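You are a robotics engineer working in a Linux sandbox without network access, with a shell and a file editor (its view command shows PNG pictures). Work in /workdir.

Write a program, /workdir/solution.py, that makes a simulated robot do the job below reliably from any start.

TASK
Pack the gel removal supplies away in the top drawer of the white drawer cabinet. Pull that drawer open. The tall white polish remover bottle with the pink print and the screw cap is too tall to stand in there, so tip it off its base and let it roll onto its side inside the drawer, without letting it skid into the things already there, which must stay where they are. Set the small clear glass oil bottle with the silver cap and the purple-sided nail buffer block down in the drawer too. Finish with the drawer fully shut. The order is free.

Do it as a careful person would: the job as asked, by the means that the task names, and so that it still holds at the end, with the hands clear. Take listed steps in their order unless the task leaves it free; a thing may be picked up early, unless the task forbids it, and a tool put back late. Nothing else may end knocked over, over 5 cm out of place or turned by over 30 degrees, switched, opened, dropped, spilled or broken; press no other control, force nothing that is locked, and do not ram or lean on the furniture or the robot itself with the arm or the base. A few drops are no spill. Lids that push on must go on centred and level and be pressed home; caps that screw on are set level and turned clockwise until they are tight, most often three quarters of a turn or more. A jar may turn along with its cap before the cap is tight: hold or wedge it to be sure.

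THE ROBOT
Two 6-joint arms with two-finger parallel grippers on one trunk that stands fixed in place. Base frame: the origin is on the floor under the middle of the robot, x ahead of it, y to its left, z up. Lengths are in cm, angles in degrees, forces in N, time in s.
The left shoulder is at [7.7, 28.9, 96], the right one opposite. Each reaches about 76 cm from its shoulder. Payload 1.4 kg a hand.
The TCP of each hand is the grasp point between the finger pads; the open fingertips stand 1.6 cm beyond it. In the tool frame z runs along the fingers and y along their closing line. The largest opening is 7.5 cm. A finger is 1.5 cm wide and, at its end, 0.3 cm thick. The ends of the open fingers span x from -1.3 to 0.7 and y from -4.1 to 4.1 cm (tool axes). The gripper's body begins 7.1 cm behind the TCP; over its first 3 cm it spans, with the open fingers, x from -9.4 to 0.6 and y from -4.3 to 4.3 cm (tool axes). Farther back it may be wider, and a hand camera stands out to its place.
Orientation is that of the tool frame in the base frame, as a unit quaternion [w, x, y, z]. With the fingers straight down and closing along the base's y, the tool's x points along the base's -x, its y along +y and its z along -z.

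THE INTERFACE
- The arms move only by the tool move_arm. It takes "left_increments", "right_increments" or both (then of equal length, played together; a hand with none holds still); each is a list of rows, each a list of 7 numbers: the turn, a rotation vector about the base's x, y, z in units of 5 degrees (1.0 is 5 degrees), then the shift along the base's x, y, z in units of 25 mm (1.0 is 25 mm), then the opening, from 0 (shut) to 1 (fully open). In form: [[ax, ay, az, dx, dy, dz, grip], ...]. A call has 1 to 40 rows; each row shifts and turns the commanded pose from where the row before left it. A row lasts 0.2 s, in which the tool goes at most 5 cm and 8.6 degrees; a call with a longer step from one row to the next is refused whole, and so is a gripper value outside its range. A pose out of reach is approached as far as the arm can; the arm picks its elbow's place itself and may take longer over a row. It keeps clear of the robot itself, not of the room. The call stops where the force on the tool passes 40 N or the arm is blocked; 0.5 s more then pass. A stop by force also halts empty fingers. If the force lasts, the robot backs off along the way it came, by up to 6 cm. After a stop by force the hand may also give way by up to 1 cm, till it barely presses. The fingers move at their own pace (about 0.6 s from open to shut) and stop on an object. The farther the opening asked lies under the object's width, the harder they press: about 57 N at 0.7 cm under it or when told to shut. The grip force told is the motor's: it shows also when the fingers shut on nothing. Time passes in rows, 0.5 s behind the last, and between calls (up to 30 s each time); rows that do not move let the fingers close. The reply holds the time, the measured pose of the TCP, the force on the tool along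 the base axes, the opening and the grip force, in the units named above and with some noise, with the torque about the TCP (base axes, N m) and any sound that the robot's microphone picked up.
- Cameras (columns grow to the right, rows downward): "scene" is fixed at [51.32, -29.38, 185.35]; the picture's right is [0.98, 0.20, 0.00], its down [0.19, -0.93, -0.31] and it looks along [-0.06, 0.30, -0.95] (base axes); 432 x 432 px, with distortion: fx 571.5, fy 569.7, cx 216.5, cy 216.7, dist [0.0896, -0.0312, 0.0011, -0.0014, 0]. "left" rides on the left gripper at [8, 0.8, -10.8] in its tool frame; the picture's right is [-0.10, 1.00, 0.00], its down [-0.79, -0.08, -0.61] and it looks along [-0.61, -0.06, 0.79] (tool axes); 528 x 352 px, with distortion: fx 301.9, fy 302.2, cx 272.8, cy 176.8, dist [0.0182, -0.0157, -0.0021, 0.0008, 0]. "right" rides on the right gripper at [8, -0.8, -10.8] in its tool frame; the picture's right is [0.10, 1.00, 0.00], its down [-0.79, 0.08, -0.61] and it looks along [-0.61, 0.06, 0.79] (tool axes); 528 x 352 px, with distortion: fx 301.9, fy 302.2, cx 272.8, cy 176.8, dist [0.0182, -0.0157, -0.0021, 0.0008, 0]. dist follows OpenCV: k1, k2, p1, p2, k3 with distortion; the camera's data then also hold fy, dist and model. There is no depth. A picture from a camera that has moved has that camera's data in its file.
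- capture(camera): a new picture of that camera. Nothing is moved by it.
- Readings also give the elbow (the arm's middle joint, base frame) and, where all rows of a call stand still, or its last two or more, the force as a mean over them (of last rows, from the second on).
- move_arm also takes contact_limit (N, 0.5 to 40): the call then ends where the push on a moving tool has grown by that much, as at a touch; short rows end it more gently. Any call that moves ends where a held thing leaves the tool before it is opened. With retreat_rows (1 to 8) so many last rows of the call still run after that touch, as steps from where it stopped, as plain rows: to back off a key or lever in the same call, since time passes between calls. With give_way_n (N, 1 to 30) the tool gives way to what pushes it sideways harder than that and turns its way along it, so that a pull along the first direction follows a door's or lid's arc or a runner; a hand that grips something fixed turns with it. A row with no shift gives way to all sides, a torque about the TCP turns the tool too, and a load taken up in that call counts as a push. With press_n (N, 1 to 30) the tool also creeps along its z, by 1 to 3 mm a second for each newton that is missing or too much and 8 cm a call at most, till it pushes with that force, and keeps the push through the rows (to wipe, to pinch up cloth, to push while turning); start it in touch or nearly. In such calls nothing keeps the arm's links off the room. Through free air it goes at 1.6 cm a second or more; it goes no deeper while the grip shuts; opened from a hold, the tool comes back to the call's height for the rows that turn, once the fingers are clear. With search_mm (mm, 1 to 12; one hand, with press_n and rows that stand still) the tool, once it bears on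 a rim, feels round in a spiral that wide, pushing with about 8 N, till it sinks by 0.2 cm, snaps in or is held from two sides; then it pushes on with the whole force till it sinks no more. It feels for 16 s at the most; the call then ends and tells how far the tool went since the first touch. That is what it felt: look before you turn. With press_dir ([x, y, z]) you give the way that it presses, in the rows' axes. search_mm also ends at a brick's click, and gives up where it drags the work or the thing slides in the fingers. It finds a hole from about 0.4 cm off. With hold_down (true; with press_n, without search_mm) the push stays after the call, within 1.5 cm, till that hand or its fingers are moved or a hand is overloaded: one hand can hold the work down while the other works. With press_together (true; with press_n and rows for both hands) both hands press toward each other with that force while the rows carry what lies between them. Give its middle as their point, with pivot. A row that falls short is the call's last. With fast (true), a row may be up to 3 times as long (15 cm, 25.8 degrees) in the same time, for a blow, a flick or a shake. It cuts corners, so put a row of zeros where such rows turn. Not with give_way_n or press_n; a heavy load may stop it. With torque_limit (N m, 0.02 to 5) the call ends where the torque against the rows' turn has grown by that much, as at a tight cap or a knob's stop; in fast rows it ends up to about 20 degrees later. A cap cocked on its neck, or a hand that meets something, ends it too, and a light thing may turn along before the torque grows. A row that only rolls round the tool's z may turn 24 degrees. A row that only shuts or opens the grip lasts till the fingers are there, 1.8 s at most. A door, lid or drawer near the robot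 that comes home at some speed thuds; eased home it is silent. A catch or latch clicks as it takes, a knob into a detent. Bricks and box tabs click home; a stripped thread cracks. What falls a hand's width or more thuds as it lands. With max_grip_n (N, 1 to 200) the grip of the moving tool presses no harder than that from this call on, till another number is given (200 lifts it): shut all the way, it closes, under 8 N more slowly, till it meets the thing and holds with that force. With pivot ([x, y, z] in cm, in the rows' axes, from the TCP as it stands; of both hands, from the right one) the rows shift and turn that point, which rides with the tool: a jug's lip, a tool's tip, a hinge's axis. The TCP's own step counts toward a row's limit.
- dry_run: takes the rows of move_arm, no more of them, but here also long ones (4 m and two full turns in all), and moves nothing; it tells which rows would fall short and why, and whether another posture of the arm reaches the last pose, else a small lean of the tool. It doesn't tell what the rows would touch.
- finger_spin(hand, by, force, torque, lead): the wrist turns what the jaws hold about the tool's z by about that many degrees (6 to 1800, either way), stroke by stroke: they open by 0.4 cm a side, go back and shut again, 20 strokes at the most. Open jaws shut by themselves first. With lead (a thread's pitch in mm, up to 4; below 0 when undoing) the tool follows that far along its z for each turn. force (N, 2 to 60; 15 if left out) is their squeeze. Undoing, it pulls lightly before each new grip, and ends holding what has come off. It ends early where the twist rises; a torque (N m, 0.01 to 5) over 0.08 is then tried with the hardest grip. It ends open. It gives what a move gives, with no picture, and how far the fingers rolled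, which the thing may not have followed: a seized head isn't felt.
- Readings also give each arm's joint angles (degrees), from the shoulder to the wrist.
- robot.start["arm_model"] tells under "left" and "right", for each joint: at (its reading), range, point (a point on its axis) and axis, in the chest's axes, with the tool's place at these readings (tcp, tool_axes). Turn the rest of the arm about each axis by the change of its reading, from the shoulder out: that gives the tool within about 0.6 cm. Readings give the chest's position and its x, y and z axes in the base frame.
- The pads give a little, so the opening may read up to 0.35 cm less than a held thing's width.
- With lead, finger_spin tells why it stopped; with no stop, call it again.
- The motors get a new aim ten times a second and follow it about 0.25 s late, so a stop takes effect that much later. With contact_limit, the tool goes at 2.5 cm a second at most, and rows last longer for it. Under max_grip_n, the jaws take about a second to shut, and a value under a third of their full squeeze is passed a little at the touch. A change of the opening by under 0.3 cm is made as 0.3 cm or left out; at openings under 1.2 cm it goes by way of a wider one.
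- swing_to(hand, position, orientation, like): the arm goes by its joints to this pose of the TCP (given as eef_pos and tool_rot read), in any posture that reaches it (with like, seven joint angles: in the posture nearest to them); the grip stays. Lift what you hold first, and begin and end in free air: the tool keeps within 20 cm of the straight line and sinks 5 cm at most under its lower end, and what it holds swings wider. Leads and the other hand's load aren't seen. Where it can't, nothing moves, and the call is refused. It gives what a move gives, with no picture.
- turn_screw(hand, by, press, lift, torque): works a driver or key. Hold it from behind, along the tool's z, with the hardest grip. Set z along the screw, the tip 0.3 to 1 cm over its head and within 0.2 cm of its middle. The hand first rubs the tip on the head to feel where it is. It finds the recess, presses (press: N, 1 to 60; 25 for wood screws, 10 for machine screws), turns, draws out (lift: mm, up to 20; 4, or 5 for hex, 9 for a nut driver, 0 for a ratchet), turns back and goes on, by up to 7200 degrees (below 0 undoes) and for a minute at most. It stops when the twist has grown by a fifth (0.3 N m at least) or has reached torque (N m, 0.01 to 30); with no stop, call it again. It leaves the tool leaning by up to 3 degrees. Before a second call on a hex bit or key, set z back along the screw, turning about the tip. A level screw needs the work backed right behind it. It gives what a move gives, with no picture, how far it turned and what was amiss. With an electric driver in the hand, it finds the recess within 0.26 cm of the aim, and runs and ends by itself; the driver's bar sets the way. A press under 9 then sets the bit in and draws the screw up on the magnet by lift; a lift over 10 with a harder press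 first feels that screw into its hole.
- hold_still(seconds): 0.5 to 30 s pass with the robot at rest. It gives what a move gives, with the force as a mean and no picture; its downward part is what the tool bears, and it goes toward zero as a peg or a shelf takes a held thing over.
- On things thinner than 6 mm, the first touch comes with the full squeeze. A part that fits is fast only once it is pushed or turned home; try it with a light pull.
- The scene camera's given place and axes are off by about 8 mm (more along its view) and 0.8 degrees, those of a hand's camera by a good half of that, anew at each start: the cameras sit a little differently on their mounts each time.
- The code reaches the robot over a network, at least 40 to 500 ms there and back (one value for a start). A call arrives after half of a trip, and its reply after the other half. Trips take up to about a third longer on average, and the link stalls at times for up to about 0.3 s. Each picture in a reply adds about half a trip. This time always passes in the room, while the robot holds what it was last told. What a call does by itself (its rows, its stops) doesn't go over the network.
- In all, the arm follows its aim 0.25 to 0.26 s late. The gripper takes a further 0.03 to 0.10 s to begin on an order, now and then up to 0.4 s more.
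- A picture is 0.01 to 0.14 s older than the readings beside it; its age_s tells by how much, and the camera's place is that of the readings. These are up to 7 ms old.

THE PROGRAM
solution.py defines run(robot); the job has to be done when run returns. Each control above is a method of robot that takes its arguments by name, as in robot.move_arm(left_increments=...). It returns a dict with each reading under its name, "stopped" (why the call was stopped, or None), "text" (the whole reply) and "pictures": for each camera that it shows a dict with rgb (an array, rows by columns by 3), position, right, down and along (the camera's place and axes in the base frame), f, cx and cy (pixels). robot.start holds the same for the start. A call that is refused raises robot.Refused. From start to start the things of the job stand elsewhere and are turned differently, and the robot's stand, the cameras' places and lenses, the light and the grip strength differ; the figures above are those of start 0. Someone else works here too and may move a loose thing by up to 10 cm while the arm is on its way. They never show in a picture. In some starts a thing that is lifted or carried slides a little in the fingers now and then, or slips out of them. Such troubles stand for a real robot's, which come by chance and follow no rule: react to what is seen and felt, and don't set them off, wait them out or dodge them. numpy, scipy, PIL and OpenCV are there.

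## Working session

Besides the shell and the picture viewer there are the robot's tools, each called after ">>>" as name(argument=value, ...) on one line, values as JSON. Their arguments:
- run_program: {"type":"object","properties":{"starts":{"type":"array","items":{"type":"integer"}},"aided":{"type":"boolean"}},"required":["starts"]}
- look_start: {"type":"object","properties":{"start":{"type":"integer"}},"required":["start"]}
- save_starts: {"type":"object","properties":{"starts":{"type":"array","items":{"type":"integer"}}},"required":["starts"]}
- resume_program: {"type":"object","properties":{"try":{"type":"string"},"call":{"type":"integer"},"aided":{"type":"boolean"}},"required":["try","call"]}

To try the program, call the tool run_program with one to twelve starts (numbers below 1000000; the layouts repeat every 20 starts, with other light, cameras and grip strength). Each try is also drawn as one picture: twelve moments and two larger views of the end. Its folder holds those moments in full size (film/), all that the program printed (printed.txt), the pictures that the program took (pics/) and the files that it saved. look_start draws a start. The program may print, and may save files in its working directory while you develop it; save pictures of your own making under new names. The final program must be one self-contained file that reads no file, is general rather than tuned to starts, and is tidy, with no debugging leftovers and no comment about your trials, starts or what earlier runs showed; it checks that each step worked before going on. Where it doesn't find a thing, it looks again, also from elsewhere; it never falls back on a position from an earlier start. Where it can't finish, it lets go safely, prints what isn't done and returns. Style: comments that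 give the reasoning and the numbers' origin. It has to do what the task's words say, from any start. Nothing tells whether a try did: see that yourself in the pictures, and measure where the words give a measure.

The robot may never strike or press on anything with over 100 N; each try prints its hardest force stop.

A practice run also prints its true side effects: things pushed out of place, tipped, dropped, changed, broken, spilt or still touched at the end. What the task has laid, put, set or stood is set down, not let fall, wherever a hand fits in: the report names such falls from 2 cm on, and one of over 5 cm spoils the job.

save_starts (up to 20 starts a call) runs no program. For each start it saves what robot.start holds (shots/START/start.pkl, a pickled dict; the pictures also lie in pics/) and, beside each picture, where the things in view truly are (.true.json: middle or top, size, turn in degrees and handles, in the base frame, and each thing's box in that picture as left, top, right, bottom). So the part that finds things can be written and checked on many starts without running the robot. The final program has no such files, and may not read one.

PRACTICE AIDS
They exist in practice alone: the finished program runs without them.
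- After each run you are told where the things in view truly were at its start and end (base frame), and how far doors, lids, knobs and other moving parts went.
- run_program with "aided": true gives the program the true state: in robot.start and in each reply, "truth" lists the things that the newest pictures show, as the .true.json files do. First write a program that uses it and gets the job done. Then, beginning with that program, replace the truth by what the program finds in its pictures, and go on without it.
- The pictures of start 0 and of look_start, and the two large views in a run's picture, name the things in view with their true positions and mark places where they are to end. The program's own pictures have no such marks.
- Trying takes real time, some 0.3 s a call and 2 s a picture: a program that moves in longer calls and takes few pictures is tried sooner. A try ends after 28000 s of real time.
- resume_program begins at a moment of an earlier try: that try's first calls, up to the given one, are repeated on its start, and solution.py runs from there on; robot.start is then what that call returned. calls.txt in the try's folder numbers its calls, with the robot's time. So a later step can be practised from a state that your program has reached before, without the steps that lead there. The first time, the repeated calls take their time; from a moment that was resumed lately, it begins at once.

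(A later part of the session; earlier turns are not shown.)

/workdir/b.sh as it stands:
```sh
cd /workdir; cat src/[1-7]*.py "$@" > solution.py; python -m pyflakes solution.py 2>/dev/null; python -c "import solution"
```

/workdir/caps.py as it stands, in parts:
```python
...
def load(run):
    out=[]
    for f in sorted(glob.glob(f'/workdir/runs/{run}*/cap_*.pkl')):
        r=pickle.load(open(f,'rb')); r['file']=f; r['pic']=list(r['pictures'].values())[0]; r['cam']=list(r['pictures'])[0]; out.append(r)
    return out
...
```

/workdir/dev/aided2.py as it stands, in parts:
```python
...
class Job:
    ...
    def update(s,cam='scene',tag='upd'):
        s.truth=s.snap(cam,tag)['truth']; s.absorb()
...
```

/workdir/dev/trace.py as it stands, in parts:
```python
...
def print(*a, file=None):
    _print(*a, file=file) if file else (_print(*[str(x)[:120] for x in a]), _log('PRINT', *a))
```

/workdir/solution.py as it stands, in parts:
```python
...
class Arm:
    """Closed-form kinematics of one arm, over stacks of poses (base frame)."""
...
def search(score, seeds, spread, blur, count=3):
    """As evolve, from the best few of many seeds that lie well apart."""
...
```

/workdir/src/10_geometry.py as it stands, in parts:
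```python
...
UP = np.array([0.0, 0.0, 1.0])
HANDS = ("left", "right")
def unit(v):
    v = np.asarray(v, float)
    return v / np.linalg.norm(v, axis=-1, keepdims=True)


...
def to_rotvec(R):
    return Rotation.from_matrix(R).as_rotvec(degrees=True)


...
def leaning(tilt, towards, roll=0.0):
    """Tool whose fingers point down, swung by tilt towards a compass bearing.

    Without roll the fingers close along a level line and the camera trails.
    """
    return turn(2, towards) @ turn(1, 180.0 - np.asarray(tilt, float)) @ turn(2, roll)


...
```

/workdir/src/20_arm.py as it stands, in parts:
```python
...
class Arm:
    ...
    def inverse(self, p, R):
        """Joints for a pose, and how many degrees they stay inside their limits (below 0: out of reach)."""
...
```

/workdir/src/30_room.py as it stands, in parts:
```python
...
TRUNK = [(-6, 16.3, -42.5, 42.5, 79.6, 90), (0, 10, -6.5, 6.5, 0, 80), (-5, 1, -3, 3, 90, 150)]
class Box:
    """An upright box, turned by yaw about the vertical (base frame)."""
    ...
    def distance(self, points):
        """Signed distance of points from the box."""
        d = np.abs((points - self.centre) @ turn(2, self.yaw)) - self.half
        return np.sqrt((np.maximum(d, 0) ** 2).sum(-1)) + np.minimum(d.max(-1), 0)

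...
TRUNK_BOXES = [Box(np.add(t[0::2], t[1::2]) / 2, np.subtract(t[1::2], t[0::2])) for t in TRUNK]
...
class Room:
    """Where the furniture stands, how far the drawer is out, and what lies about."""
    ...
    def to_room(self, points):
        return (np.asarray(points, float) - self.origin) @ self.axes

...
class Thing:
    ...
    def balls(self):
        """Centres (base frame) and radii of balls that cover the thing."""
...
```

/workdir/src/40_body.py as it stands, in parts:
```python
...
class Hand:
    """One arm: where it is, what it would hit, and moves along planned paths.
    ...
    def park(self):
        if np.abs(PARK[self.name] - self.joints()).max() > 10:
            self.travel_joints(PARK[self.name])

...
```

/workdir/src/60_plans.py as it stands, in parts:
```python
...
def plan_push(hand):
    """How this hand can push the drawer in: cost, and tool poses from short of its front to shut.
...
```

```bash
cd /workdir && python -c "
import pickle
d=pickle.load(open('runs/010_start0/dry.pkl','rb'))
print(len(d))
for p,R,t in d[:4]: print(p,R[:,2],t[:900]); print()
"; cat runs/010_start0/printed.txt | head -5 | cut -c1-800; grep -l dry dev/*.py
```

```text
246
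[40.0472865  -1.58516172 60.45071342] [ 0.67784958 -0.01526553 -0.73504211] right hand would fall short: row 16, 17, 18, 19, 20, 21, 22, 23, 24, 25, 26, 27, 28, 29, 30, 31, 32, 33, 34, 35, 36, 37, 38, 39, 40 (row 16: the arm would meet the robot's body; short by 0.7 cm and 0.0 degrees; no clear posture reaches the last pose from here)

[ 41.31081038 -18.90562764  67.34309269] [ 0.01958161  0.00921891 -0.99976576] right hand would fall short: row 27, 28, 29, 30, 31, 32, 33, 34, 35, 36, 37, 38, 39, 40 (row 27: the arm would meet the robot's body; short by 0.7 cm and 0.0 degrees; no clear posture reaches the last pose from here; it does with the tool turned by [27.0, 13.0, 1.0] degrees about the base axes)

[ 40.15257325 -21.44858507  71.40328796] [ 0.23401939  0.0296045  -0.9717811 ] right hand would fall short: row 26, 27, 28, 29, 30, 31, 32, 33, 34, 35, 36, 37, 38, 39, 40 (row 26: the arm would meet the robot's body; short by 0.6 cm and 0.0 degrees; no clear posture reaches the last pose from here)

[ 39.61245195 -25.4894323   62.45932679] [ 0.55495495 -0.03078851 -0.83131046] right hand would fall short: row 12, 13, 14, 15, 16, 17, 18, 19, 20, 21, 22, 23, 24, 25, 26, 27, 28, 29, 30, 31, 32, 33, 34, 35, 36, 37, 38, 39, 40 (row 12: the arm would meet the robot's body; short by 0.5 cm and 0.0 degrees; no clear posture reaches the last pose from here)

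{'stopped': None, 'text': "right hand would fall short: row 16, 17, 18, 19, 20, 21, 22, 23, 24, 25, 26, 27, 28, 29, 30, 31, 32, 33, 34, 35, 36, 37, 38, 39, 40 (row 16: the arm would meet the robot's body; short by 0.7 cm and 0.0 degrees; no clear posture reaches the last pose from here)", 'right hand would fall short': "row 16, 17, 18, 19, 20, 21, 22, 23, 24, 25, 26, 27, 28, 29, 30, 31, 32, 33, 34, 35, 36, 37, 38, 39, 40 (row 16: the arm would meet the robot's body; short by 0.7 cm and 0.0 degrees; no clear posture reaches the last pose from here)", 'truth': [{'name': 'top drawer', 'centre': [83.5, -18.0, 58.9], 'handles': [[64.0, -18.0, 60.7]], 'moves': 'slides', 'axis': [-1.0, 0.0, 0.0], 'now': 0.0, 'shut_open': [0.0, 41.5]}, {'name': 'polish remover bottle', 'centre': [56.3, 26.4, 82.6]
{'stopped': None, 'text': "right hand would fall short: row 27, 28, 29, 30, 31, 32, 33, 34, 35, 36, 37, 38, 39, 40 (row 27: the arm would meet the robot's body; short by 0.7 cm and 0.0 degrees; no clear posture reaches the last pose from here; it does with the tool turned by [27.0, 13.0, 1.0] degrees about the base axes)", 'right hand would fall short': "row 27, 28, 29, 30, 31, 32, 33, 34, 35, 36, 37, 38, 39, 40 (row 27: the arm would meet the robot's body; short by 0.7 cm and 0.0 degrees; no clear posture reaches the last pose from here; it does with the tool turned by [27.0, 13.0, 1.0] degrees about the base axes)", 'truth': [{'name': 'top drawer', 'centre': [83.5, -18.0, 58.9], 'handles': [[64.0, -18.0, 60.7]], 'moves': 'slides', 'axis': [-1.0, 0.0, 0.0], 'now': 0.0, 'shut_open': [0.0, 
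{'stopped': None, 'text': "right hand would fall short: row 26, 27, 28, 29, 30, 31, 32, 33, 34, 35, 36, 37, 38, 39, 40 (row 26: the arm would meet the robot's body; short by 0.6 cm and 0.0 degrees; no clear posture reaches the last pose from here)", 'right hand would fall short': "row 26, 27, 28, 29, 30, 31, 32, 33, 34, 35, 36, 37, 38, 39, 40 (row 26: the arm would meet the robot's body; short by 0.6 cm and 0.0 degrees; no clear posture reaches the last pose from here)", 'truth': [{'name': 'top drawer', 'centre': [83.5, -18.0, 58.9], 'handles': [[64.0, -18.0, 60.7]], 'moves': 'slides', 'axis': [-1.0, 0.0, 0.0], 'now': 0.0, 'shut_open': [0.0, 41.5]}, {'name': 'polish remover bottle', 'centre': [56.3, 26.4, 82.6], 'size': [4.8, 4.8, 13.3], 'yaw': 173.0, 'tilt': 0, 'foot_top_z': [76.0, 89.3]}
{'stopped': None, 'text': "right hand would fall short: row 12, 13, 14, 15, 16, 17, 18, 19, 20, 21, 22, 23, 24, 25, 26, 27, 28, 29, 30, 31, 32, 33, 34, 35, 36, 37, 38, 39, 40 (row 12: the arm would meet the robot's body; short by 0.5 cm and 0.0 degrees; no clear posture reaches the last pose from here)", 'right hand would fall short': "row 12, 13, 14, 15, 16, 17, 18, 19, 20, 21, 22, 23, 24, 25, 26, 27, 28, 29, 30, 31, 32, 33, 34, 35, 36, 37, 38, 39, 40 (row 12: the arm would meet the robot's body; short by 0.5 cm and 0.0 degrees; no clear posture reaches the last pose from here)", 'truth': [{'name': 'top drawer', 'centre': [83.5, -18.0, 58.9], 'handles': [[64.0, -18.0, 60.7]], 'moves': 'slides', 'axis': [-1.0, 0.0, 0.0], 'now': 0.0, 'shut_open': [0.0, 41.5]}, {'name': 'polish remover bottl
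dev/e6.py
dev/t11.py
```

```bash
cd /workdir && cat > dev/e7.py <<'E'
import pickle
def run(robot):
    rd=dict(robot.start); rng=np.random.default_rng(1)
    H={n:Hand(robot,n,rd) for n in HANDS}; room=Room([164,-18],0)
    for n,m in (HANDS,HANDS[::-1]): H[n].other=H[m]; H[n].room=room
    for h in H.values(): h.park()
    out=[]
    def free(h,p,R,gap):
        q,m=h.arm.inverse(p,R); c,r,_=h.arm.balls(q,gap)
        return np.min([(b.distance(c)-r).min(-1) for b in TRUNK_BOXES],0),m
    for name in HANDS:
        h=H[name]; s=h.arm.side; n=0
        while n<350:
            p=np.array([rng.uniform(15,45),s*rng.uniform(-15,50),rng.uniform(55,100)]); R=leaning(rng.uniform(-10,60),rng.uniform(-120,120),rng.choice([0,0,0,-90,90,30,-30,60,-60]))
            gap=rng.choice([0,3.6,7.5])
            f,m=free(h,p,R,gap)
            if m<5 or not 5<f<7: continue
            g=np.array([free(h,p+.2*e,R,gap)[0]-f for e in np.eye(3)])
            d=-unit(unit(g)+.3*rng.normal(size=3))
            path=p+np.arange(40)[:,None]*.3*d
            ff,mm=free(h,path,R[None],gap)
            if ff.min()>-1 or mm[:np.argmax(ff<-1)+1].min()<1: continue
            rows=[np.r_[to_rotvec(R@h.aim[1].T)/5,(p-h.aim[0])/2.5,gap/7.5].tolist()]+[[0,0,0,*(.3*d/2.5).tolist(),gap/7.5]]*39
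            r=robot.dry_run(**{name+'_increments':rows}); n+=1
            out.append((name,p,R,d,gap,r['text']))
    pickle.dump((out,{n:vars(H[n].arm) for n in HANDS}),open('dry.pkl','wb'))
E
sh b.sh dev/e7.py
```

```text
(no output)
```

>>> run_program(starts=[0])

```text
start 0: the program ran to its end; ended at 125 s after 702 calls; force stops 0; side effects: none; picture: runs/022_start0/film.png
truly, at the start (base frame, cm): top drawer middle [83.5, -18.0, 58.9], slid to 0.0 (shut 0.0, open 41.5); polish remover bottle middle [56.3, 26.4, 82.6], turned 173.0 degrees; cuticle oil bottle middle [48.0, 26.7, 78.6], turned -90.0 degrees; nail buffer middle [43.4, 18.3, 76.6], turned -159.0 degrees; oil brush cap middle [48.0, 26.7, 80.2], turned -90.0 degrees; lid middle [56.3, 26.4, 88.7], turned 173.0 degrees; desk towel middle [69.9, 14.1, 76.3], its own corners [[64.6, 19.6, 76.1], [64.4, 19.1, 76.3], [64.6, 19.0, 76.5], [65.0, 19.4, 76.6]], 28% lying open; lint-free wipe middle [66.9, 26.1, 76.1], its own corners [[64.2, 29.9, 76.1], [63.6, 23.9, 76.2], [69.5, 22.4, 76.1], [70.1, 28.4, 76.2]], 100% lying open
truly, at the end (base frame, cm): top drawer middle [83.5, -18.0, 58.9], slid to 0.0 (shut 0.0, open 41.5); polish remover bottle middle [56.3, 26.4, 82.6], turned 173.0 degrees; cuticle oil bottle middle [48.0, 26.7, 78.6], turned -90.0 degrees; nail buffer middle [43.4, 18.3, 76.6], turned -159.0 degrees; oil brush cap middle [48.0, 26.7, 80.2], turned -90.0 degrees; lid middle [56.3, 26.4, 88.7], turned 173.0 degrees; lint-free wipe middle [68.5, 34.8, 76.1], its own corners [[64.7, 37.4, 76.1], [66.2, 31.5, 76.1], [72.2, 32.1, 76.1], [70.8, 38.0, 76.1]], 100% lying open; lint-free wipe middle [66.9, 26.1, 76.1], its own corners [[64.2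, 29.9, 76.1], [63.6, 23.9, 76.2], [69.5, 22.4, 76.1], [70.1, 28.4, 76.2]], 100% lying open; swatch stick middle [70.5, 50.3, 76.5], turned 86.0 degrees
truly, parts that move: top drawer slides from 0 (shut) to 415 (open) mm: 0 at the start, 0 to 0 on the way, 0 at the end
```

```bash
cd /workdir && cat > dev/d1.py <<'E'
import sys,pickle,re; sys.path.insert(0,'/workdir')
import numpy as np
from solution import *
np.set_printoptions(precision=1,suppress=True,linewidth=200)
out,arms=pickle.load(open('/workdir/runs/022_start0/dry.pkl','rb'))
A={}
for n,v in arms.items():
    a=Arm.__new__(Arm); a.__dict__.update(v); A[n]=a
import collections
kinds=collections.Counter(); rec=[]
for name,p,R,d,gap,t in out:
    m=re.search(r'\(row (\d+): ([^;]*); short by ([\d.]+) cm and ([\d.]+)',t)
    kinds[m and m.group(2)]+=1
    if not m: 
        rec.append((name,p+39*.3*d,R,gap,'none',0)); continue
    if 'body' not in m.group(2): continue
    k=int(m.group(1)); 
    rec.append((name,p+((k-1)*.3-float(m.group(3)))*d,R,gap,'hit',k))
print(kinds)
rows=[]
for name,p,R,gap,kind,k in rec:
    q,_=A[name].inverse(p,R); c,r,_=A[name].balls(q,gap)
    D=np.array([b.distance(c)-r for b in TRUNK_BOXES]); bi,i=np.unravel_index(D.argmin(),D.shape)
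    rows.append((kind,k,bi,i,D.min(),c[i]))
if __name__=='__main__':
    for key in sorted({(r[0],r[2],r[3]) for r in rows}):
        v=np.array([r[4] for r in rows if (r[0],r[2],r[3])==key and r[1]!=1]); n1=sum(1 for r in rows if (r[0],r[2],r[3])==key and r[1]==1)
        print(key,len(v),'first-row',n1,np.percentile(v,[0,25,50,75,100]) if len(v) else '')
E
python dev/d1.py
```

```text
Counter({"the arm would meet the robot's body": 546, None: 131, 'joint 6 at its end (1 is at the shoulder)': 13, 'the arm is stretched': 5, 'joint 4 at its end (1 is at the shoulder)': 3, 'joint 3, 4 at its end (1 is at the shoulder)': 1, 'joint 2 at its end (1 is at the shoulder)': 1})
('hit', np.int64(0), np.int64(0)) 4 first-row 0 [-1.  -0.8 -0.7 -0.5  0.2]
('hit', np.int64(0), np.int64(1)) 13 first-row 0 [-3.7 -1.8  0.1  1.5  5.3]
('hit', np.int64(0), np.int64(2)) 2 first-row 0 [-2.1 -1.8 -1.6 -1.3 -1. ]
('hit', np.int64(0), np.int64(4)) 10 first-row 1 [-2.3 -1.8 -1.1  0.2  0.9]
('hit', np.int64(0), np.int64(5)) 3 first-row 0 [-1.6 -1.1 -0.7 -0.6 -0.6]
('hit', np.int64(0), np.int64(6)) 13 first-row 2 [-3.8 -2.3 -1.4  2.4  4.6]
('hit', np.int64(0), np.int64(7)) 1 first-row 0 [-1.7 -1.7 -1.7 -1.7 -1.7]
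('hit', np.int64(0), np.int64(9)) 11 first-row 0 [-2.6 -2.2 -1.4 -0.9  1.9]
('hit', np.int64(0), np.int64(10)) 1 first-row 0 [-2.3 -2.3 -2.3 -2.3 -2.3]
('hit', np.int64(0), np.int64(12)) 8 first-row 0 [-2.  -0.9 -0.9 -0.   1.4]
('hit', np.int64(0), np.int64(13)) 1 first-row 0 [-1.6 -1.6 -1.6 -1.6 -1.6]
('hit', np.int64(0), np.int64(15)) 3 first-row 1 [-2.  -1.5 -1.  -0.3  0.4]
('hit', np.int64(0), np.int64(16)) 12 first-row 0 [-2.3 -0.2  0.1  0.2  1.7]
('hit', np.int64(0), np.int64(19)) 8 first-row 0 [-2.3 -0.2  0.3  0.4  2.2]
('hit', np.int64(0), np.int64(20)) 1 first-row 0 [0.7 0.7 0.7 0.7 0.7]
('hit', np.int64(0), np.int64(21)) 1 first-row 0 [-1. -1. -1. -1. -1.]
('hit', np.int64(0), np.int64(22)) 13 first-row 0 [-1.5  0.4  1.   3.   5.9]
('hit', np.int64(0), np.int64(23)) 1 first-row 0 [-1.3 -1.3 -1.3 -1.3 -1.3]
('hit', np.int64(0), np.int64(24)) 1 first-row 0 [-1.3 -1.3 -1.3 -1.3 -1.3]
('hit', np.int64(0), np.int64(25)) 6 first-row 0 [-2.2 -0.8 -0.1  0.3  0.7]
('hit', np.int64(0), np.int64(26)) 9 first-row 0 [-2.2 -0.4  0.1  0.2  0.4]
('hit', np.int64(0), np.int64(27)) 3 first-row 0 [-0.6 -0.1  0.3  1.4  2.4]
('hit', np.int64(0), np.int64(28)) 1 first-row 0 [2.3 2.3 2.3 2.3 2.3]
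('hit', np.int64(0), np.int64(29)) 6 first-row 0 [-0.4  0.   0.3  0.8  1.2]
('hit', np.int64(0), np.int64(30)) 4 first-row 0 [1.  1.1 1.5 1.9 2. ]
('hit', np.int64(0), np.int64(32)) 16 first-row 0 [-0.9 -0.3 -0.1  1.4  2. ]
('hit', np.int64(0), np.int64(33)) 4 first-row 0 [-0.7 -0.3  1.   2.1  2.1]
('hit', np.int64(0), np.int64(35)) 1 first-row 0 [1.6 1.6 1.6 1.6 1.6]
('hit', np.int64(0), np.int64(36)) 10 first-row 0 [0.2 1.3 1.5 1.8 3. ]
('hit', np.int64(0), np.int64(38)) 9 first-row 0 [-0.7 -0.1  0.4  1.   2.6]
('hit', np.int64(0), np.int64(41)) 6 first-row 0 [-3.4 -1.3 -1.  -0.7  0.8]
('hit', np.int64(0), np.int64(45)) 1 first-row 0 [-1.5 -1.5 -1.5 -1.5 -1.5]
('hit', np.int64(0), np.int64(46)) 2 first-row 0 [-1.3 -0.8 -0.3  0.3  0.8]
('hit', np.int64(0), np.int64(47)) 194 first-row 1 [-5.  -1.4 -0.2  0.   1.6]
('hit', np.int64(0), np.int64(50)) 103 first-row 0 [-3.6 -0.9  0.2  0.4  0.9]
('hit', np.int64(0), np.int64(51)) 15 first-row 0 [-1.  -0.4  0.   0.4  0.7]
('hit', np.int64(0), np.int64(52)) 14 first-row 0 [-2.1 -1.1 -0.5 -0.1  0.2]
('hit', np.int64(0), np.int64(56)) 1 first-row 0 [-3. -3. -3. -3. -3.]
('hit', np.int64(0), np.int64(57)) 2 first-row 26 [-2.7 -2.6 -2.6 -2.6 -2.5]
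('hit', np.int64(1), np.int64(47)) 1 first-row 0 [-2.8 -2.8 -2.8 -2.8 -2.8]
('none', np.int64(0), np.int64(0)) 3 first-row 0 [-2.2 -2.2 -2.1 -1.8 -1.4]
('none', np.int64(0), np.int64(1)) 14 first-row 0 [-3.8 -3.2 -2.6 -1.6 -1. ]
('none', np.int64(0), np.int64(4)) 1 first-row 0 [-2.9 -2.9 -2.9 -2.9 -2.9]
('none', np.int64(0), np.int64(5)) 2 first-row 0 [-2.1 -2.  -2.  -2.  -2. ]
('none', np.int64(0), np.int64(6)) 5 first-row 0 [-3.7 -2.9 -2.2 -1.7 -0.9]
('none', np.int64(0), np.int64(9)) 1 first-row 0 [-1.6 -1.6 -1.6 -1.6 -1.6]
('none', np.int64(0), np.int64(19)) 1 first-row 0 [-1.7 -1.7 -1.7 -1.7 -1.7]
('none', np.int64(0), np.int64(26)) 1 first-row 0 [-2.4 -2.4 -2.4 -2.4 -2.4]
('none', np.int64(0), np.int64(41)) 1 first-row 0 [-2.3 -2.3 -2.3 -2.3 -2.3]
('none', np.int64(0), np.int64(47)) 64 first-row 0 [-4.6 -3.6 -2.6 -1.8 -0.5]
('none', np.int64(0), np.int64(50)) 5 first-row 0 [-2.9 -2.7 -2.4 -1.9 -1.2]
('none', np.int64(0), np.int64(52)) 1 first-row 0 [-1.4 -1.4 -1.4 -1.4 -1.4]
('none', np.int64(0), np.int64(53)) 2 first-row 0 [-1.2 -1.2 -1.2 -1.2 -1.2]
('none', np.int64(0), np.int64(54)) 1 first-row 0 [-2.1 -2.1 -2.1 -2.1 -2.1]
('none', np.int64(0), np.int64(56)) 2 first-row 0 [-2.2 -2.1 -2.  -1.9 -1.8]
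('none', np.int64(0), np.int64(57)) 24 first-row 0 [-4.5 -2.3 -1.9 -1.5 -1. ]
('none', np.int64(2), np.int64(47)) 3 first-row 0 [-2.1 -1.7 -1.2 -1.1 -1. ]
```

```bash
cd /workdir && cat > dev/d2.py <<'E'
from d1 import *
for (name,p,R,gap,kind,k),r in zip(rec,rows):
    if kind=='hit' and k>1 and r[4]>1.2: print(name,'p',p,'z',R[:,2],'x',R[:,0],'gap',gap,'ball',r[3],'%.1f'%r[4],r[5],'q',A[name].inverse(p,R)[0].round())
E
cd dev && python d2.py | cut -c1-190; cd ..; grep -n "room" runs/021_start35/log.txt | head -3; sed -n 100,101p runs/021_start35/calls.txt
```

```text
Counter({"the arm would meet the robot's body": 546, None: 131, 'joint 6 at its end (1 is at the shoulder)': 13, 'the arm is stretched': 5, 'joint 4 at its end (1 is at the shoulder)': 3, 'j
left p [25.4 39.8 77.1] z [ 0.2  0.2 -1. ] x [ 0.3 -1.  -0.2] gap 3.6 ball 35 1.6 [19.5 41.5 85.2] q [ 36.   2. 161.  -1.   3. -68.]
left p [21.9  7.2 75.4] z [-0.1  0.  -1. ] x [-0.2  1.   0.1] gap 3.6 ball 19 2.2 [19.9  5.7 82.1] q [-55.  35. 116.  34.  -5.  20.]
left p [22.  38.9 82.2] z [ 0. -0. -1.] x [-0.  1. -0.] gap 3.6 ball 36 1.2 [19.  38.  90.9] q [ 16. -11. 153.  38.  -0. 105.]
left p [24.8 44.9 80.3] z [-0.1  0.3 -0.9] x [ 0.7 -0.6 -0.3] gap 0.0 ball 32 1.3 [17.9 44.9 90.3] q [  36.    1.  147.   26.   18. -102.]
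left p [21.1 34.7 94.2] z [ 0.3  0.3 -0.9] x [-0.9  0.3 -0.2] gap 0.0 ball 1 5.3 [21.1 35.  92.8] q [ -8. -34. 140.  59.  22.   7.]
left p [20.  -4.7 86.4] z [-0.1 -0.3 -0.9] x [-0.6  0.7 -0.2] gap 3.6 ball 12 1.4 [18.4 -5.5 88.9] q [-60.  25. 102.  41. -14. -12.]
left p [19.6 46.8 84.3] z [ 0.4 -0.3 -0.9] x [-0.7  0.5 -0.5] gap 0.0 ball 36 3.0 [14.9 46.5 92.3] q [ 63.  -1. 139.  48. -30. 101.]
left p [22.8 43.4 69.8] z [-0.2  0.7 -0.7] x [ 0.2 -0.7 -0.7] gap 0.0 ball 32 2.0 [19.9 42.5 81.6] q [ 16.  35. 155. -13.  43. -85.]
left p [19.2 44.9 95.2] z [ 0.4  0.4 -0.8] x [-0.2 -0.8 -0.5] gap 7.5 ball 6 4.6 [16.2 46.5 92.8] q [ 61. -40. 142.  45. -11. -13.]
left p [23.4  6.3 79. ] z [ 0.1 -0.2 -1. ] x [-0.2  1.  -0.2] gap 3.6 ball 36 1.5 [19.4  6.2 87.3] q [-58.  19. 130.  20.   2.  22.]
left p [18.3 30.6 92. ] z [-0.1 -0.1 -1. ] x [-0.1  1.  -0.1] gap 0.0 ball 1 1.5 [18.  30.8 90.6] q [ -7. -29. 139.  72.  -8.  76.]
left p [18.7 -3.7 87.4] z [-0. -0. -1.] x [-0.9 -0.4  0. ] gap 0.0 ball 22 1.5 [18.5 -3.2 89.4] q [-62.  23. 101.  56.  -1. -87.]
left p [18.7 39.7 97.2] z [ 0.5  0.4 -0.8] x [-0.2 -0.8 -0.5] gap 7.5 ball 6 4.5 [15.9 41.7 94.8] q [ 52. -56. 142.  56.  -9. -18.]
left p [23.5 14.7 77.3] z [-0.1 -0.4 -0.9] x [ 0.2  0.9 -0.5] gap 0.0 ball 30 2.0 [19.9 12.3 88.7] q [-33.   8. 150.  11. -25.  66.]
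left p [21.1 38.3 73. ] z [-0.1  0.1 -1. ] x [-0.5  0.8  0.1] gap 0.0 ball 47 1.6 [18.6 45.1 85.7] q [ 10.  25. 150.  13.   5.  66.]
left p [24.7 -1.5 73.3] z [ 0.  -0.1 -1. ] x [ 0.2  1.  -0.1] gap 3.6 ball 30 1.9 [19.8 -7.7 82.5] q [-63.  42. 107.  24.  -1.  39.]
left p [22.4 45.5 72.2] z [-0.1  0.9 -0.5] x [ 0.1 -0.5 -0.9] gap 3.6 ball 32 1.9 [19.8 41.8 83.5] q [ 11.  37. 159. -25.  59. -80.]
left p [26.9 19.2 75.2] z [-0.  -0.1 -1. ] x [ 0.6  0.8 -0.1] gap 3.6 ball 16 1.7 [19.4 15.1 81.9] q [-36.  17. 147.  14.  -3.  93.]
left p [22.4 43.7 81.4] z [ 0.1 -0.2 -1. ] x [-0.4  0.9 -0.2] gap 0.0 ball 36 1.5 [19.3 43.4 90.1] q [ 38.   1. 143.  39. -12. 105.]
left p [25.9 38.  77. ] z [ 0.1 -0.1 -1. ] x [ 0.4 -0.9  0.1] gap 0.0 ball 32 2.0 [19.3 44.6 84.7] q [ 39.  14. 147.  20.  -7. -78.]
right p [ 21.6 -41.9  81.6] z [-0.1  0.1 -1. ] x [0.1 1.  0. ] gap 3.6 ball 36 1.3 [ 19.2 -42.9  90.4] q [-47.   8. 138.  39.  -1.  51.]
right p [ 22.4 -40.   79. ] z [-0.  -0.1 -1. ] x [-0.1  1.  -0.1] gap 0.0 ball 36 2.0 [ 19.9 -40.3  87.9] q [-35.   6. 146.  26.  -7.  47.]
right p [ 17.5 -26.9  96.3] z [ 0.2  0.3 -1. ] x [ 0.  -1.  -0.3] gap 3.6 ball 6 4.3 [ 15.8 -26.9  94.6] q [ 19. -45. 135.  76.  11. -69.]
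right p [ 20.6 -17.9  89.7] z [ 0.3  0.1 -1. ] x [-0.7 -0.7 -0.3] gap 0.0 ball 22 3.0 [ 19.7 -17.6  91.5] q [ 47. -20. 140.  46.  -9.   2.]
right p [ 24.5 -40.3  76.3] z [ 0.   0.1 -1. ] x [0.4 0.9 0.1] gap 3.6 ball 33 2.1 [ 19.7 -44.   84.5] q [-45.  17. 145.  20.   6.  69.]
right p [ 24.5 -38.   90.7] z [ 0.5 -0.7 -0.5] x [-0.8 -0.6 -0. ] gap 3.6 ball 38 2.6 [ 19.7 -30.3  92.5] q [ 25. -25. 162.  22. -57. -25.]
right p [ 20.4 -20.7  89.2] z [ 0.1  0.1 -1. ] x [-0.8 -0.6 -0.1] gap 3.6 ball 22 2.1 [ 18.8 -18.9  91.2] q [ 33. -16. 138.  51.   0.  -1.]
right p [ 19.6 -46.2  79.1] z [ 0.1  0.5 -0.9] x [-0.6 -0.7 -0.4] gap 3.6 ball 28 2.3 [ 18.7 -45.3  86.7] q [ -54.   20.  131.   50.   19. -107.]
right p [ 22.1 -46.7  74.2] z [-0.2 -0.7 -0.7] x [ 0.2  0.7 -0.7] gap 3.6 ball 33 2.1 [ 20.  -42.9  83.4] q [-24.  22. 156.  -8. -45.  76.]
right p [23.1  4.  79.1] z [ 0.1  0.7 -0.7] x [-0.  -0.7 -0.7] gap 0.0 ball 38 1.8 [19.7 -1.7 85.6] q [ 56.  22. 142. -27.  22. -21.]
right p [ 22.2 -34.   81.5] z [-0.  -0.4 -0.9] x [ 0.   0.9 -0.4] gap 0.0 ball 36 1.4 [ 19.3 -31.3  89.9] q [ -6. -12. 155.  36. -23.  87.]
right p [ 25.8 -21.5  73. ] z [-0.  -0.1 -1. ] x [ 0.5 -0.9  0.1] gap 3.6 ball 32 1.7 [ 19.6 -14.7  81. ] q [ 39.  27. 144.  14.  -5. -78.]
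right p [ 20.6 -25.4  94.5] z [ 0.3  0.1 -0.9] x [-1.   0.1 -0.3] gap 0.0 ball 1 5.0 [ 20.6 -25.4  93.1] q [  8. -36. 137.  61.   6.  13.]
right p [ 15.4 -46.1  77.2] z [ 0.4  0.6 -0.7] x [-0.9  0.5 -0. ] gap 3.6 ball 9 1.9 [ 15.9 -44.6  78.7] q [-76.  42. 118.  56.  30. -55.]
right p [ 23.2 -41.6  76.4] z [ 0.   0.2 -1. ] x [0.2 1.  0.2] gap 0.0 ball 36 1.9 [ 19.7 -43.1  84.9] q [-50.  20. 141.  24.   8.  54.]
right p [ 21.5 -30.1  91.5] z [ 0.4  0.2 -0.9] x [-0.8 -0.3 -0.5] gap 0.0 ball 22 4.5 [ 20.3 -29.9  93.3] q [ -8. -45. 148.  52.  14. -28.]
right p [ 19.7 -27.2  93. ] z [ 0.1  0.2 -1. ] x [-0.9 -0.4 -0.2] gap 7.5 ball 6 2.4 [ 18.  -23.4  92.1] q [  5. -30. 137.  63.  10. -16.]
right p [28.7  2.4 76.7] z [ 0.2  0.2 -1. ] x [ 0.7 -0.7 -0. ] gap 3.6 ball 32 1.3 [19.2  4.  84. ] q [ 63.  33. 118.  12.  -5. -73.]
right p [ 19.4 -33.5  93.4] z [ 0.3  0.1 -1. ] x [-1.   0.1 -0.3] gap 0.0 ball 1 3.4 [ 19.4 -33.5  92. ] q [-24. -32. 137.  64.  13. -18.]
right p [ 23.2 -26.7  88.5] z [ 0.1  0.  -1. ] x [-1.  -0.  -0.1] gap 7.5 ball 22 5.9 [ 22.9 -22.3  90.5] q [ 10. -16. 139.  49.  -1.   9.]
right p [ 22.5 -27.3  88.2] z [ 0.1 -0.2 -1. ] x [-0.9 -0.4 -0. ] gap 0.0 ball 22 5.1 [ 22.1 -26.2  90. ] q [ 25.  -9. 137.  52. -16.   2.]
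right p [ 16.8 -47.6  70.2] z [-0.2  0.4 -0.9] x [-0.7 -0.7 -0.2] gap 3.6 ball 27 2.4 [ 19.2 -44.6  78.3] q [ -53.   42.  128.   36.    7. -105.]
3:0   room 0.38 (array([56.33, 29.49,  0.  ]), 45.00645193400278)
100 292.6 s move_arm
101 294.7 s move_arm
```

```bash
cd /workdir && cat > dev/d3.py <<'E'
from d1 import *
L=pickle.load(open('/workdir/runs/021_start35/look_15.pkl','rb'))
room=Room(L['room'][0],L['room'][1]); room.pull=L['room'][2]
class H(Hand):
    def __init__(s,name): s.name=name; s.arm=A[name]; s.shunned=[]; s.load=None; s.room=room
l,r=H('left'),H('right'); l.other=r; r.other=l
for h in l,r:
    c,p,R=plan_push(h); print(h.name,c,p[0],R[0][:,2],R[0][:,0])
    for rise in 0,2,4,6,8,10:
        q,m=h.arm.inverse(p[0]+rise*UP,R[0]); cc,rr,_=h.arm.balls(q,0.)
        D=np.array([b.distance(cc)-rr for b in TRUNK_BOXES]); bi,i=np.unravel_index(D.argmin(),D.shape)
        print(rise,q.round(),bi,i,D.min().round(1),cc[i],room.to_room(p[0]+rise*UP))
E
cd dev && python d3.py | cut -c1-190
```

```text
Counter({"the arm would meet the robot's body": 546, None: 131, 'joint 6 at its end (1 is at the shoulder)': 13, 'the arm is stretched': 5, 'joint 4 at its end (1 is at the shoulder)': 3, 'j
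left 0.06779389380830143 [30.2  4.  65.2] [ 0.2  0.2 -1. ] [-0.7  0.7 -0. ]
0 [-53.  61.  95.  26.  15.  -8.] 0 47 4.8 [22.4  8.6 76.8] [-34.1   0.3  65.2]
2 [-53.  58.  96.  28.  15.  -8.] 0 47 4.3 [22.4  8.6 78.8] [-34.1   0.3  67.2]
4 [-53.  55.  97.  31.  15.  -8.] 0 47 4.2 [22.4  8.6 80.8] [-34.1   0.3  69.2]
6 [-53.  51.  97.  34.  15.  -8.] 0 47 4.2 [22.4  8.6 82.8] [-34.1   0.3  71.2]
8 [-53.  48.  97.  37.  15.  -8.] 0 47 4.2 [22.4  8.6 84.8] [-34.1   0.3  73.2]
10 [-53.  46.  97.  40.  15.  -8.] 0 47 4.2 [22.4  8.6 86.8] [-34.1   0.3  75.2]
right inf [34.8 -0.7 65.2] [ 0.2  0.2 -1. ] [ 0.7 -0.7 -0. ]
0 [ 52.  56. 111.  -2.  -2. -83.] 0 51 6.0 [26.1 -3.9 93. ] [-34.1  -6.3  65.2]
2 [ 52.  52. 112.   1.  -2. -83.] 0 51 6.6 [26.  -4.1 94.8] [-34.1  -6.3  67.2]
4 [ 52.  48. 113.   4.  -2. -83.] 0 50 7.3 [27.5 -2.1 92.5] [-34.1  -6.3  69.2]
6 [ 52.  44. 114.   7.  -2. -83.] 0 32 7.7 [25.6  1.3 78.9] [-34.1  -6.3  71.2]
8 [ 52.  41. 114.  11.  -2. -83.] 0 32 7.7 [25.6  1.3 80.9] [-34.1  -6.3  73.2]
10 [ 52.  37. 113.  14.  -2. -83.] 0 32 7.7 [25.6  1.3 82.9] [-34.1  -6.3  75.2]
```

```bash
cd /workdir && cat > dev/e8.py <<'E'
def run(robot):
    s=robot.start
    for k in ('left_eef_pos','left_tool_rot','left_joint angles','left_finger_gap','right_eef_pos','right_joint angles'): print(k,s[k])
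    for d in np.r_[np.eye(3),-np.eye(3)]:
        print(d,robot.dry_run(left_increments=[[0,0,0,*(d*.3/2.5).tolist(),0]]*20)['text'][-150:])
E
sh b.sh dev/e8.py
```

```text
(no output)
```

>>> resume_program(try="021_start35", call=100)

```text
start 35: the program ran to its end; ended at 294 s after 6 calls; force stops 0; side effects: none; picture: runs/023_start35/film.png
truly, at the start (base frame, cm): top drawer middle [68.2, 42.8, 58.9], slid to 0.0 (shut 0.0, open 41.5); polish remover bottle middle [37.5, 64.0, 78.4], turned -92.0 degrees; cuticle oil bottle middle [4.1, 56.7, 78.6], turned -45.0 degrees; nail buffer middle [11.7, 53.1, 76.6], turned 94.0 degrees; desk towel middle [36.3, 55.5, 76.3], its own corners [[28.6, 56.3, 76.1], [28.8, 55.7, 76.3], [29.0, 55.9, 76.5], [29.0, 56.6, 76.6]], 27% lying open; oil brush cap middle [4.1, 56.7, 80.2], turned -45.0 degrees; lint-free wipe middle [25.3, 62.2, 76.1], its own corners [[20.8, 63.0, 76.1], [24.5, 58.3, 76.2], [29.7, 61.4, 76.1], [26.0, 66.1, 76.2]], 100% lying open; lid middle [43.6, 63.8, 78.4], turned -92.0 degrees; sanding bit middle [33.9, 67.2, 77.6], turned to -23.6 degrees (shut 0.0, open 360.0)
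truly, at the end (base frame, cm): top drawer middle [43.3, 17.9, 58.9], slid to 35.18 (shut 0.0, open 41.5); polish remover bottle middle [46.6, 30.3, 58.9], turned 124.0 degrees; top drawer inside top [49.4, 24.0, 56.6], turned -45.0 degrees; cuticle oil bottle middle [52.4, 24.4, 59.1], turned -147.0 degrees; nail buffer middle [52.1, 17.2, 57.2], turned 168.0 degrees; nail brush middle [36.0, 16.2, 58.2], turned -37.0 degrees; nail buffer middle [42.7, 8.1, 57.2], turned -51.0 degrees; nail buffer middle [46.3, 11.6, 57.2], turned -40.0 degrees; oil brush cap middle [52.4, 24.4, 60.8], turned -147.0 degrees; lid middle [51.6, 33.7, 58.9], turned 124.0 degrees
truly, parts that move: top drawer slides from 0 (shut) to 415 (open) mm: 0 at the start, 0 to 351.8 on the way, 351.8 at the end; sanding bit turns from 0 (shut) to 360 (open) degrees: -23.6 at the start, -23.9 to -23.6 on the way, -23.9 at the end; second drawer slides from 0 (shut) to 415 (open) mm: 0 at the start, 0 to 0 on the way, 0 at the end; third drawer slides from 0 (shut) to 415 (open) mm: 0 at the start, 0 to 0 on the way, 0 at the end; fourth drawer slides from 0 (shut) to 415 (open) mm: 0 at the start, 0 to 0 on the way, 0 at the end
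left_eef_pos [27.91, 7.88, 73.0]
left_tool_rot [0.08, 0.279, 0.946, 0.148]
left_joint angles [52.7, 42.3, 0.0, 110.9, 29.7, 109.2, 20.3]
left_finger_gap 0.06
right_eef_pos [33.86, -43.26, 98.46]
right_joint angles [-26.0, -6.4, 0.0, 110.7, 49.7, 89.9, 3.4]
[1. 0. 0.] every row is in reach
[0. 1. 0.]  cm and 0.0 degrees; no clear posture reaches the last pose from here; it does with the tool turned by [-12.0, 8.0, -1.0] degrees about the base axes)
[0. 0. 1.] every row is in reach
[-1. -0. -0.] 3 cm and 0.0 degrees; no clear posture reaches the last pose from here; it does with the tool turned by [-7.0, 29.0, 6.0] degrees about the base axes)
[-0. -1. -0.]  cm and 0.0 degrees; no clear posture reaches the last pose from here; it does with the tool turned by [-12.0, 8.0, -1.0] degrees about the base axes)
[-0. -0. -1.] d fall short: row 2, 5 (row 2: the arm would meet the robot's body; short by 0.3 cm and 0.0 degrees; another posture of the arm reaches the last pose)
```

```bash
cd /workdir && cat > dev/d4.py <<'E'
from d1 import *
h=A['left']; p=np.array([27.91,7.88,73.0]); w,x,y,z=[0.08,0.279,0.946,0.148]; R=Rotation.from_quat([x,y,z,w]).as_matrix()
q,m=h.inverse(p,R); cc,rr,_=h.balls(q,0.)
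D=np.array([b.distance(cc)-rr for b in TRUNK_BOXES])
print(q,R[:,0],R[:,2]); 
for i in np.argsort(D.min(0))[:5]: print(i,D[:,i],cc[i],rr[i])
E
cd dev && python d4.py | cut -c1-190
```

```text
Counter({"the arm would meet the robot's body": 546, None: 131, 'joint 6 at its end (1 is at the shoulder)': 13, 'the arm is stretched': 5, 'joint 4 at its end (1 is at the shoulder)': 3, 'j
[-52.7  42.2 111.1  29.5  19.2 -20.3] [-0.8  0.6 -0.1] [ 0.2  0.2 -0.9]
47 [ 0.1  8.1 18. ] [18.3 10.6 83.7] 1.9
46 [ 2.7 10.  19.8] [19.7  8.6 83.9] 0.7
45 [ 3.9 11.  20.7] [20.9  7.8 84. ] 0.7
44 [ 5.2 12.2 21.7] [22.2  7.  84.1] 0.7
43 [ 6.4 13.4 22.7] [23.4  6.2 84.2] 0.7
```

```bash
cd /workdir && cat > dev/d5.py <<'E'
from d1 import *
def ev(boxes,extra):
    hit=[];none=[]
    for name,p,R,gap,kind,k in rec:
        if k==1: continue
        q,_=A[name].inverse(p,R); c,r,_=A[name].balls(q,gap)
        e=np.zeros(len(r)); e[26:39]=extra; e[16:20]=extra*.5
        d=min((b.distance(c)-r-e).min() for b in boxes)
        (hit if kind=='hit' else none).append(d)
    hit=np.array(hit); return np.percentile(hit,[5,50,90,95,99,100]),(hit>1).sum(),(hit>2).sum(),np.percentile(none,[5,50,100])
mk=lambda T:[Box(np.add(t[0::2], t[1::2]) / 2, np.subtract(t[1::2], t[0::2])) for t in T]
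print(ev(mk(TRUNK),0))
for x1,w,z in (13,5,99),(15,6,100),(16.3,7,96),(16.3,7,99),(18,8,96):
  for extra in 0,1.5:
    print(x1,w,z,extra,ev(mk(TRUNK+[(1,x1,30-w,30+w,90,z),(1,x1,-30-w,-30+w,90,z)]),extra))
print(A['left'].foot)
E
cd dev && python d5.py | cut -c1-190
```

```text
Counter({"the arm would meet the robot's body": 546, None: 131, 'joint 6 at its end (1 is at the shoulder)': 13, 'the arm is stretched': 5, 'joint 4 at its end (1 is at the shoulder)': 3, 'j
(array([-3.3, -0.1,  0.9,  1.9,  4.5,  5.9]), np.int64(47), np.int64(23), array([-4.3, -2.2, -0.5]))
13 5 99 0 (array([-3.3, -0.2,  0.8,  1.5,  2.1,  3. ]), np.int64(38), np.int64(12), array([-4.3, -2.2, -0.5]))
13 5 99 1.5 (array([-3.4, -0.4,  0.5,  0.6,  1.5,  2.1]), np.int64(9), np.int64(2), array([-4.3, -2.2, -0.5]))
15 6 100 0 (array([-3.4, -0.2,  0.7,  1.2,  2.1,  3. ]), np.int64(34), np.int64(10), array([-4.3, -2.2, -0.9]))
15 6 100 1.5 (array([-3.6, -0.4,  0.5,  0.6,  1. ,  1.9]), np.int64(6), np.int64(0), array([-4.3, -2.3, -0.9]))
16.3 7 96 0 (array([-3.4, -0.2,  0.8,  1.5,  2.3,  3.4]), np.int64(40), np.int64(14), array([-4.3, -2.3, -0.9]))
16.3 7 96 1.5 (array([-3.5, -0.4,  0.5,  0.7,  1.8,  2.9]), np.int64(12), np.int64(4), array([-4.3, -2.4, -0.9]))
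16.3 7 99 0 (array([-3.5, -0.3,  0.7,  1.3,  2. ,  3. ]), np.int64(34), np.int64(9), array([-4.3, -2.3, -0.9]))
16.3 7 99 1.5 (array([-3.7, -0.5,  0.5,  0.6,  1. ,  1.9]), np.int64(5), np.int64(0), array([-4.3, -2.4, -0.9]))
18 8 96 0 (array([-3.6, -0.3,  0.7,  1.3,  2.2,  3. ]), np.int64(31), np.int64(9), array([-4.5, -2.3, -0.9]))
18 8 96 1.5 (array([-3.9, -0.5,  0.5,  0.6,  1.5,  2.5]), np.int64(9), np.int64(2), array([-4.5, -2.4, -0.9]))
[ 6. 30. 96.]
```

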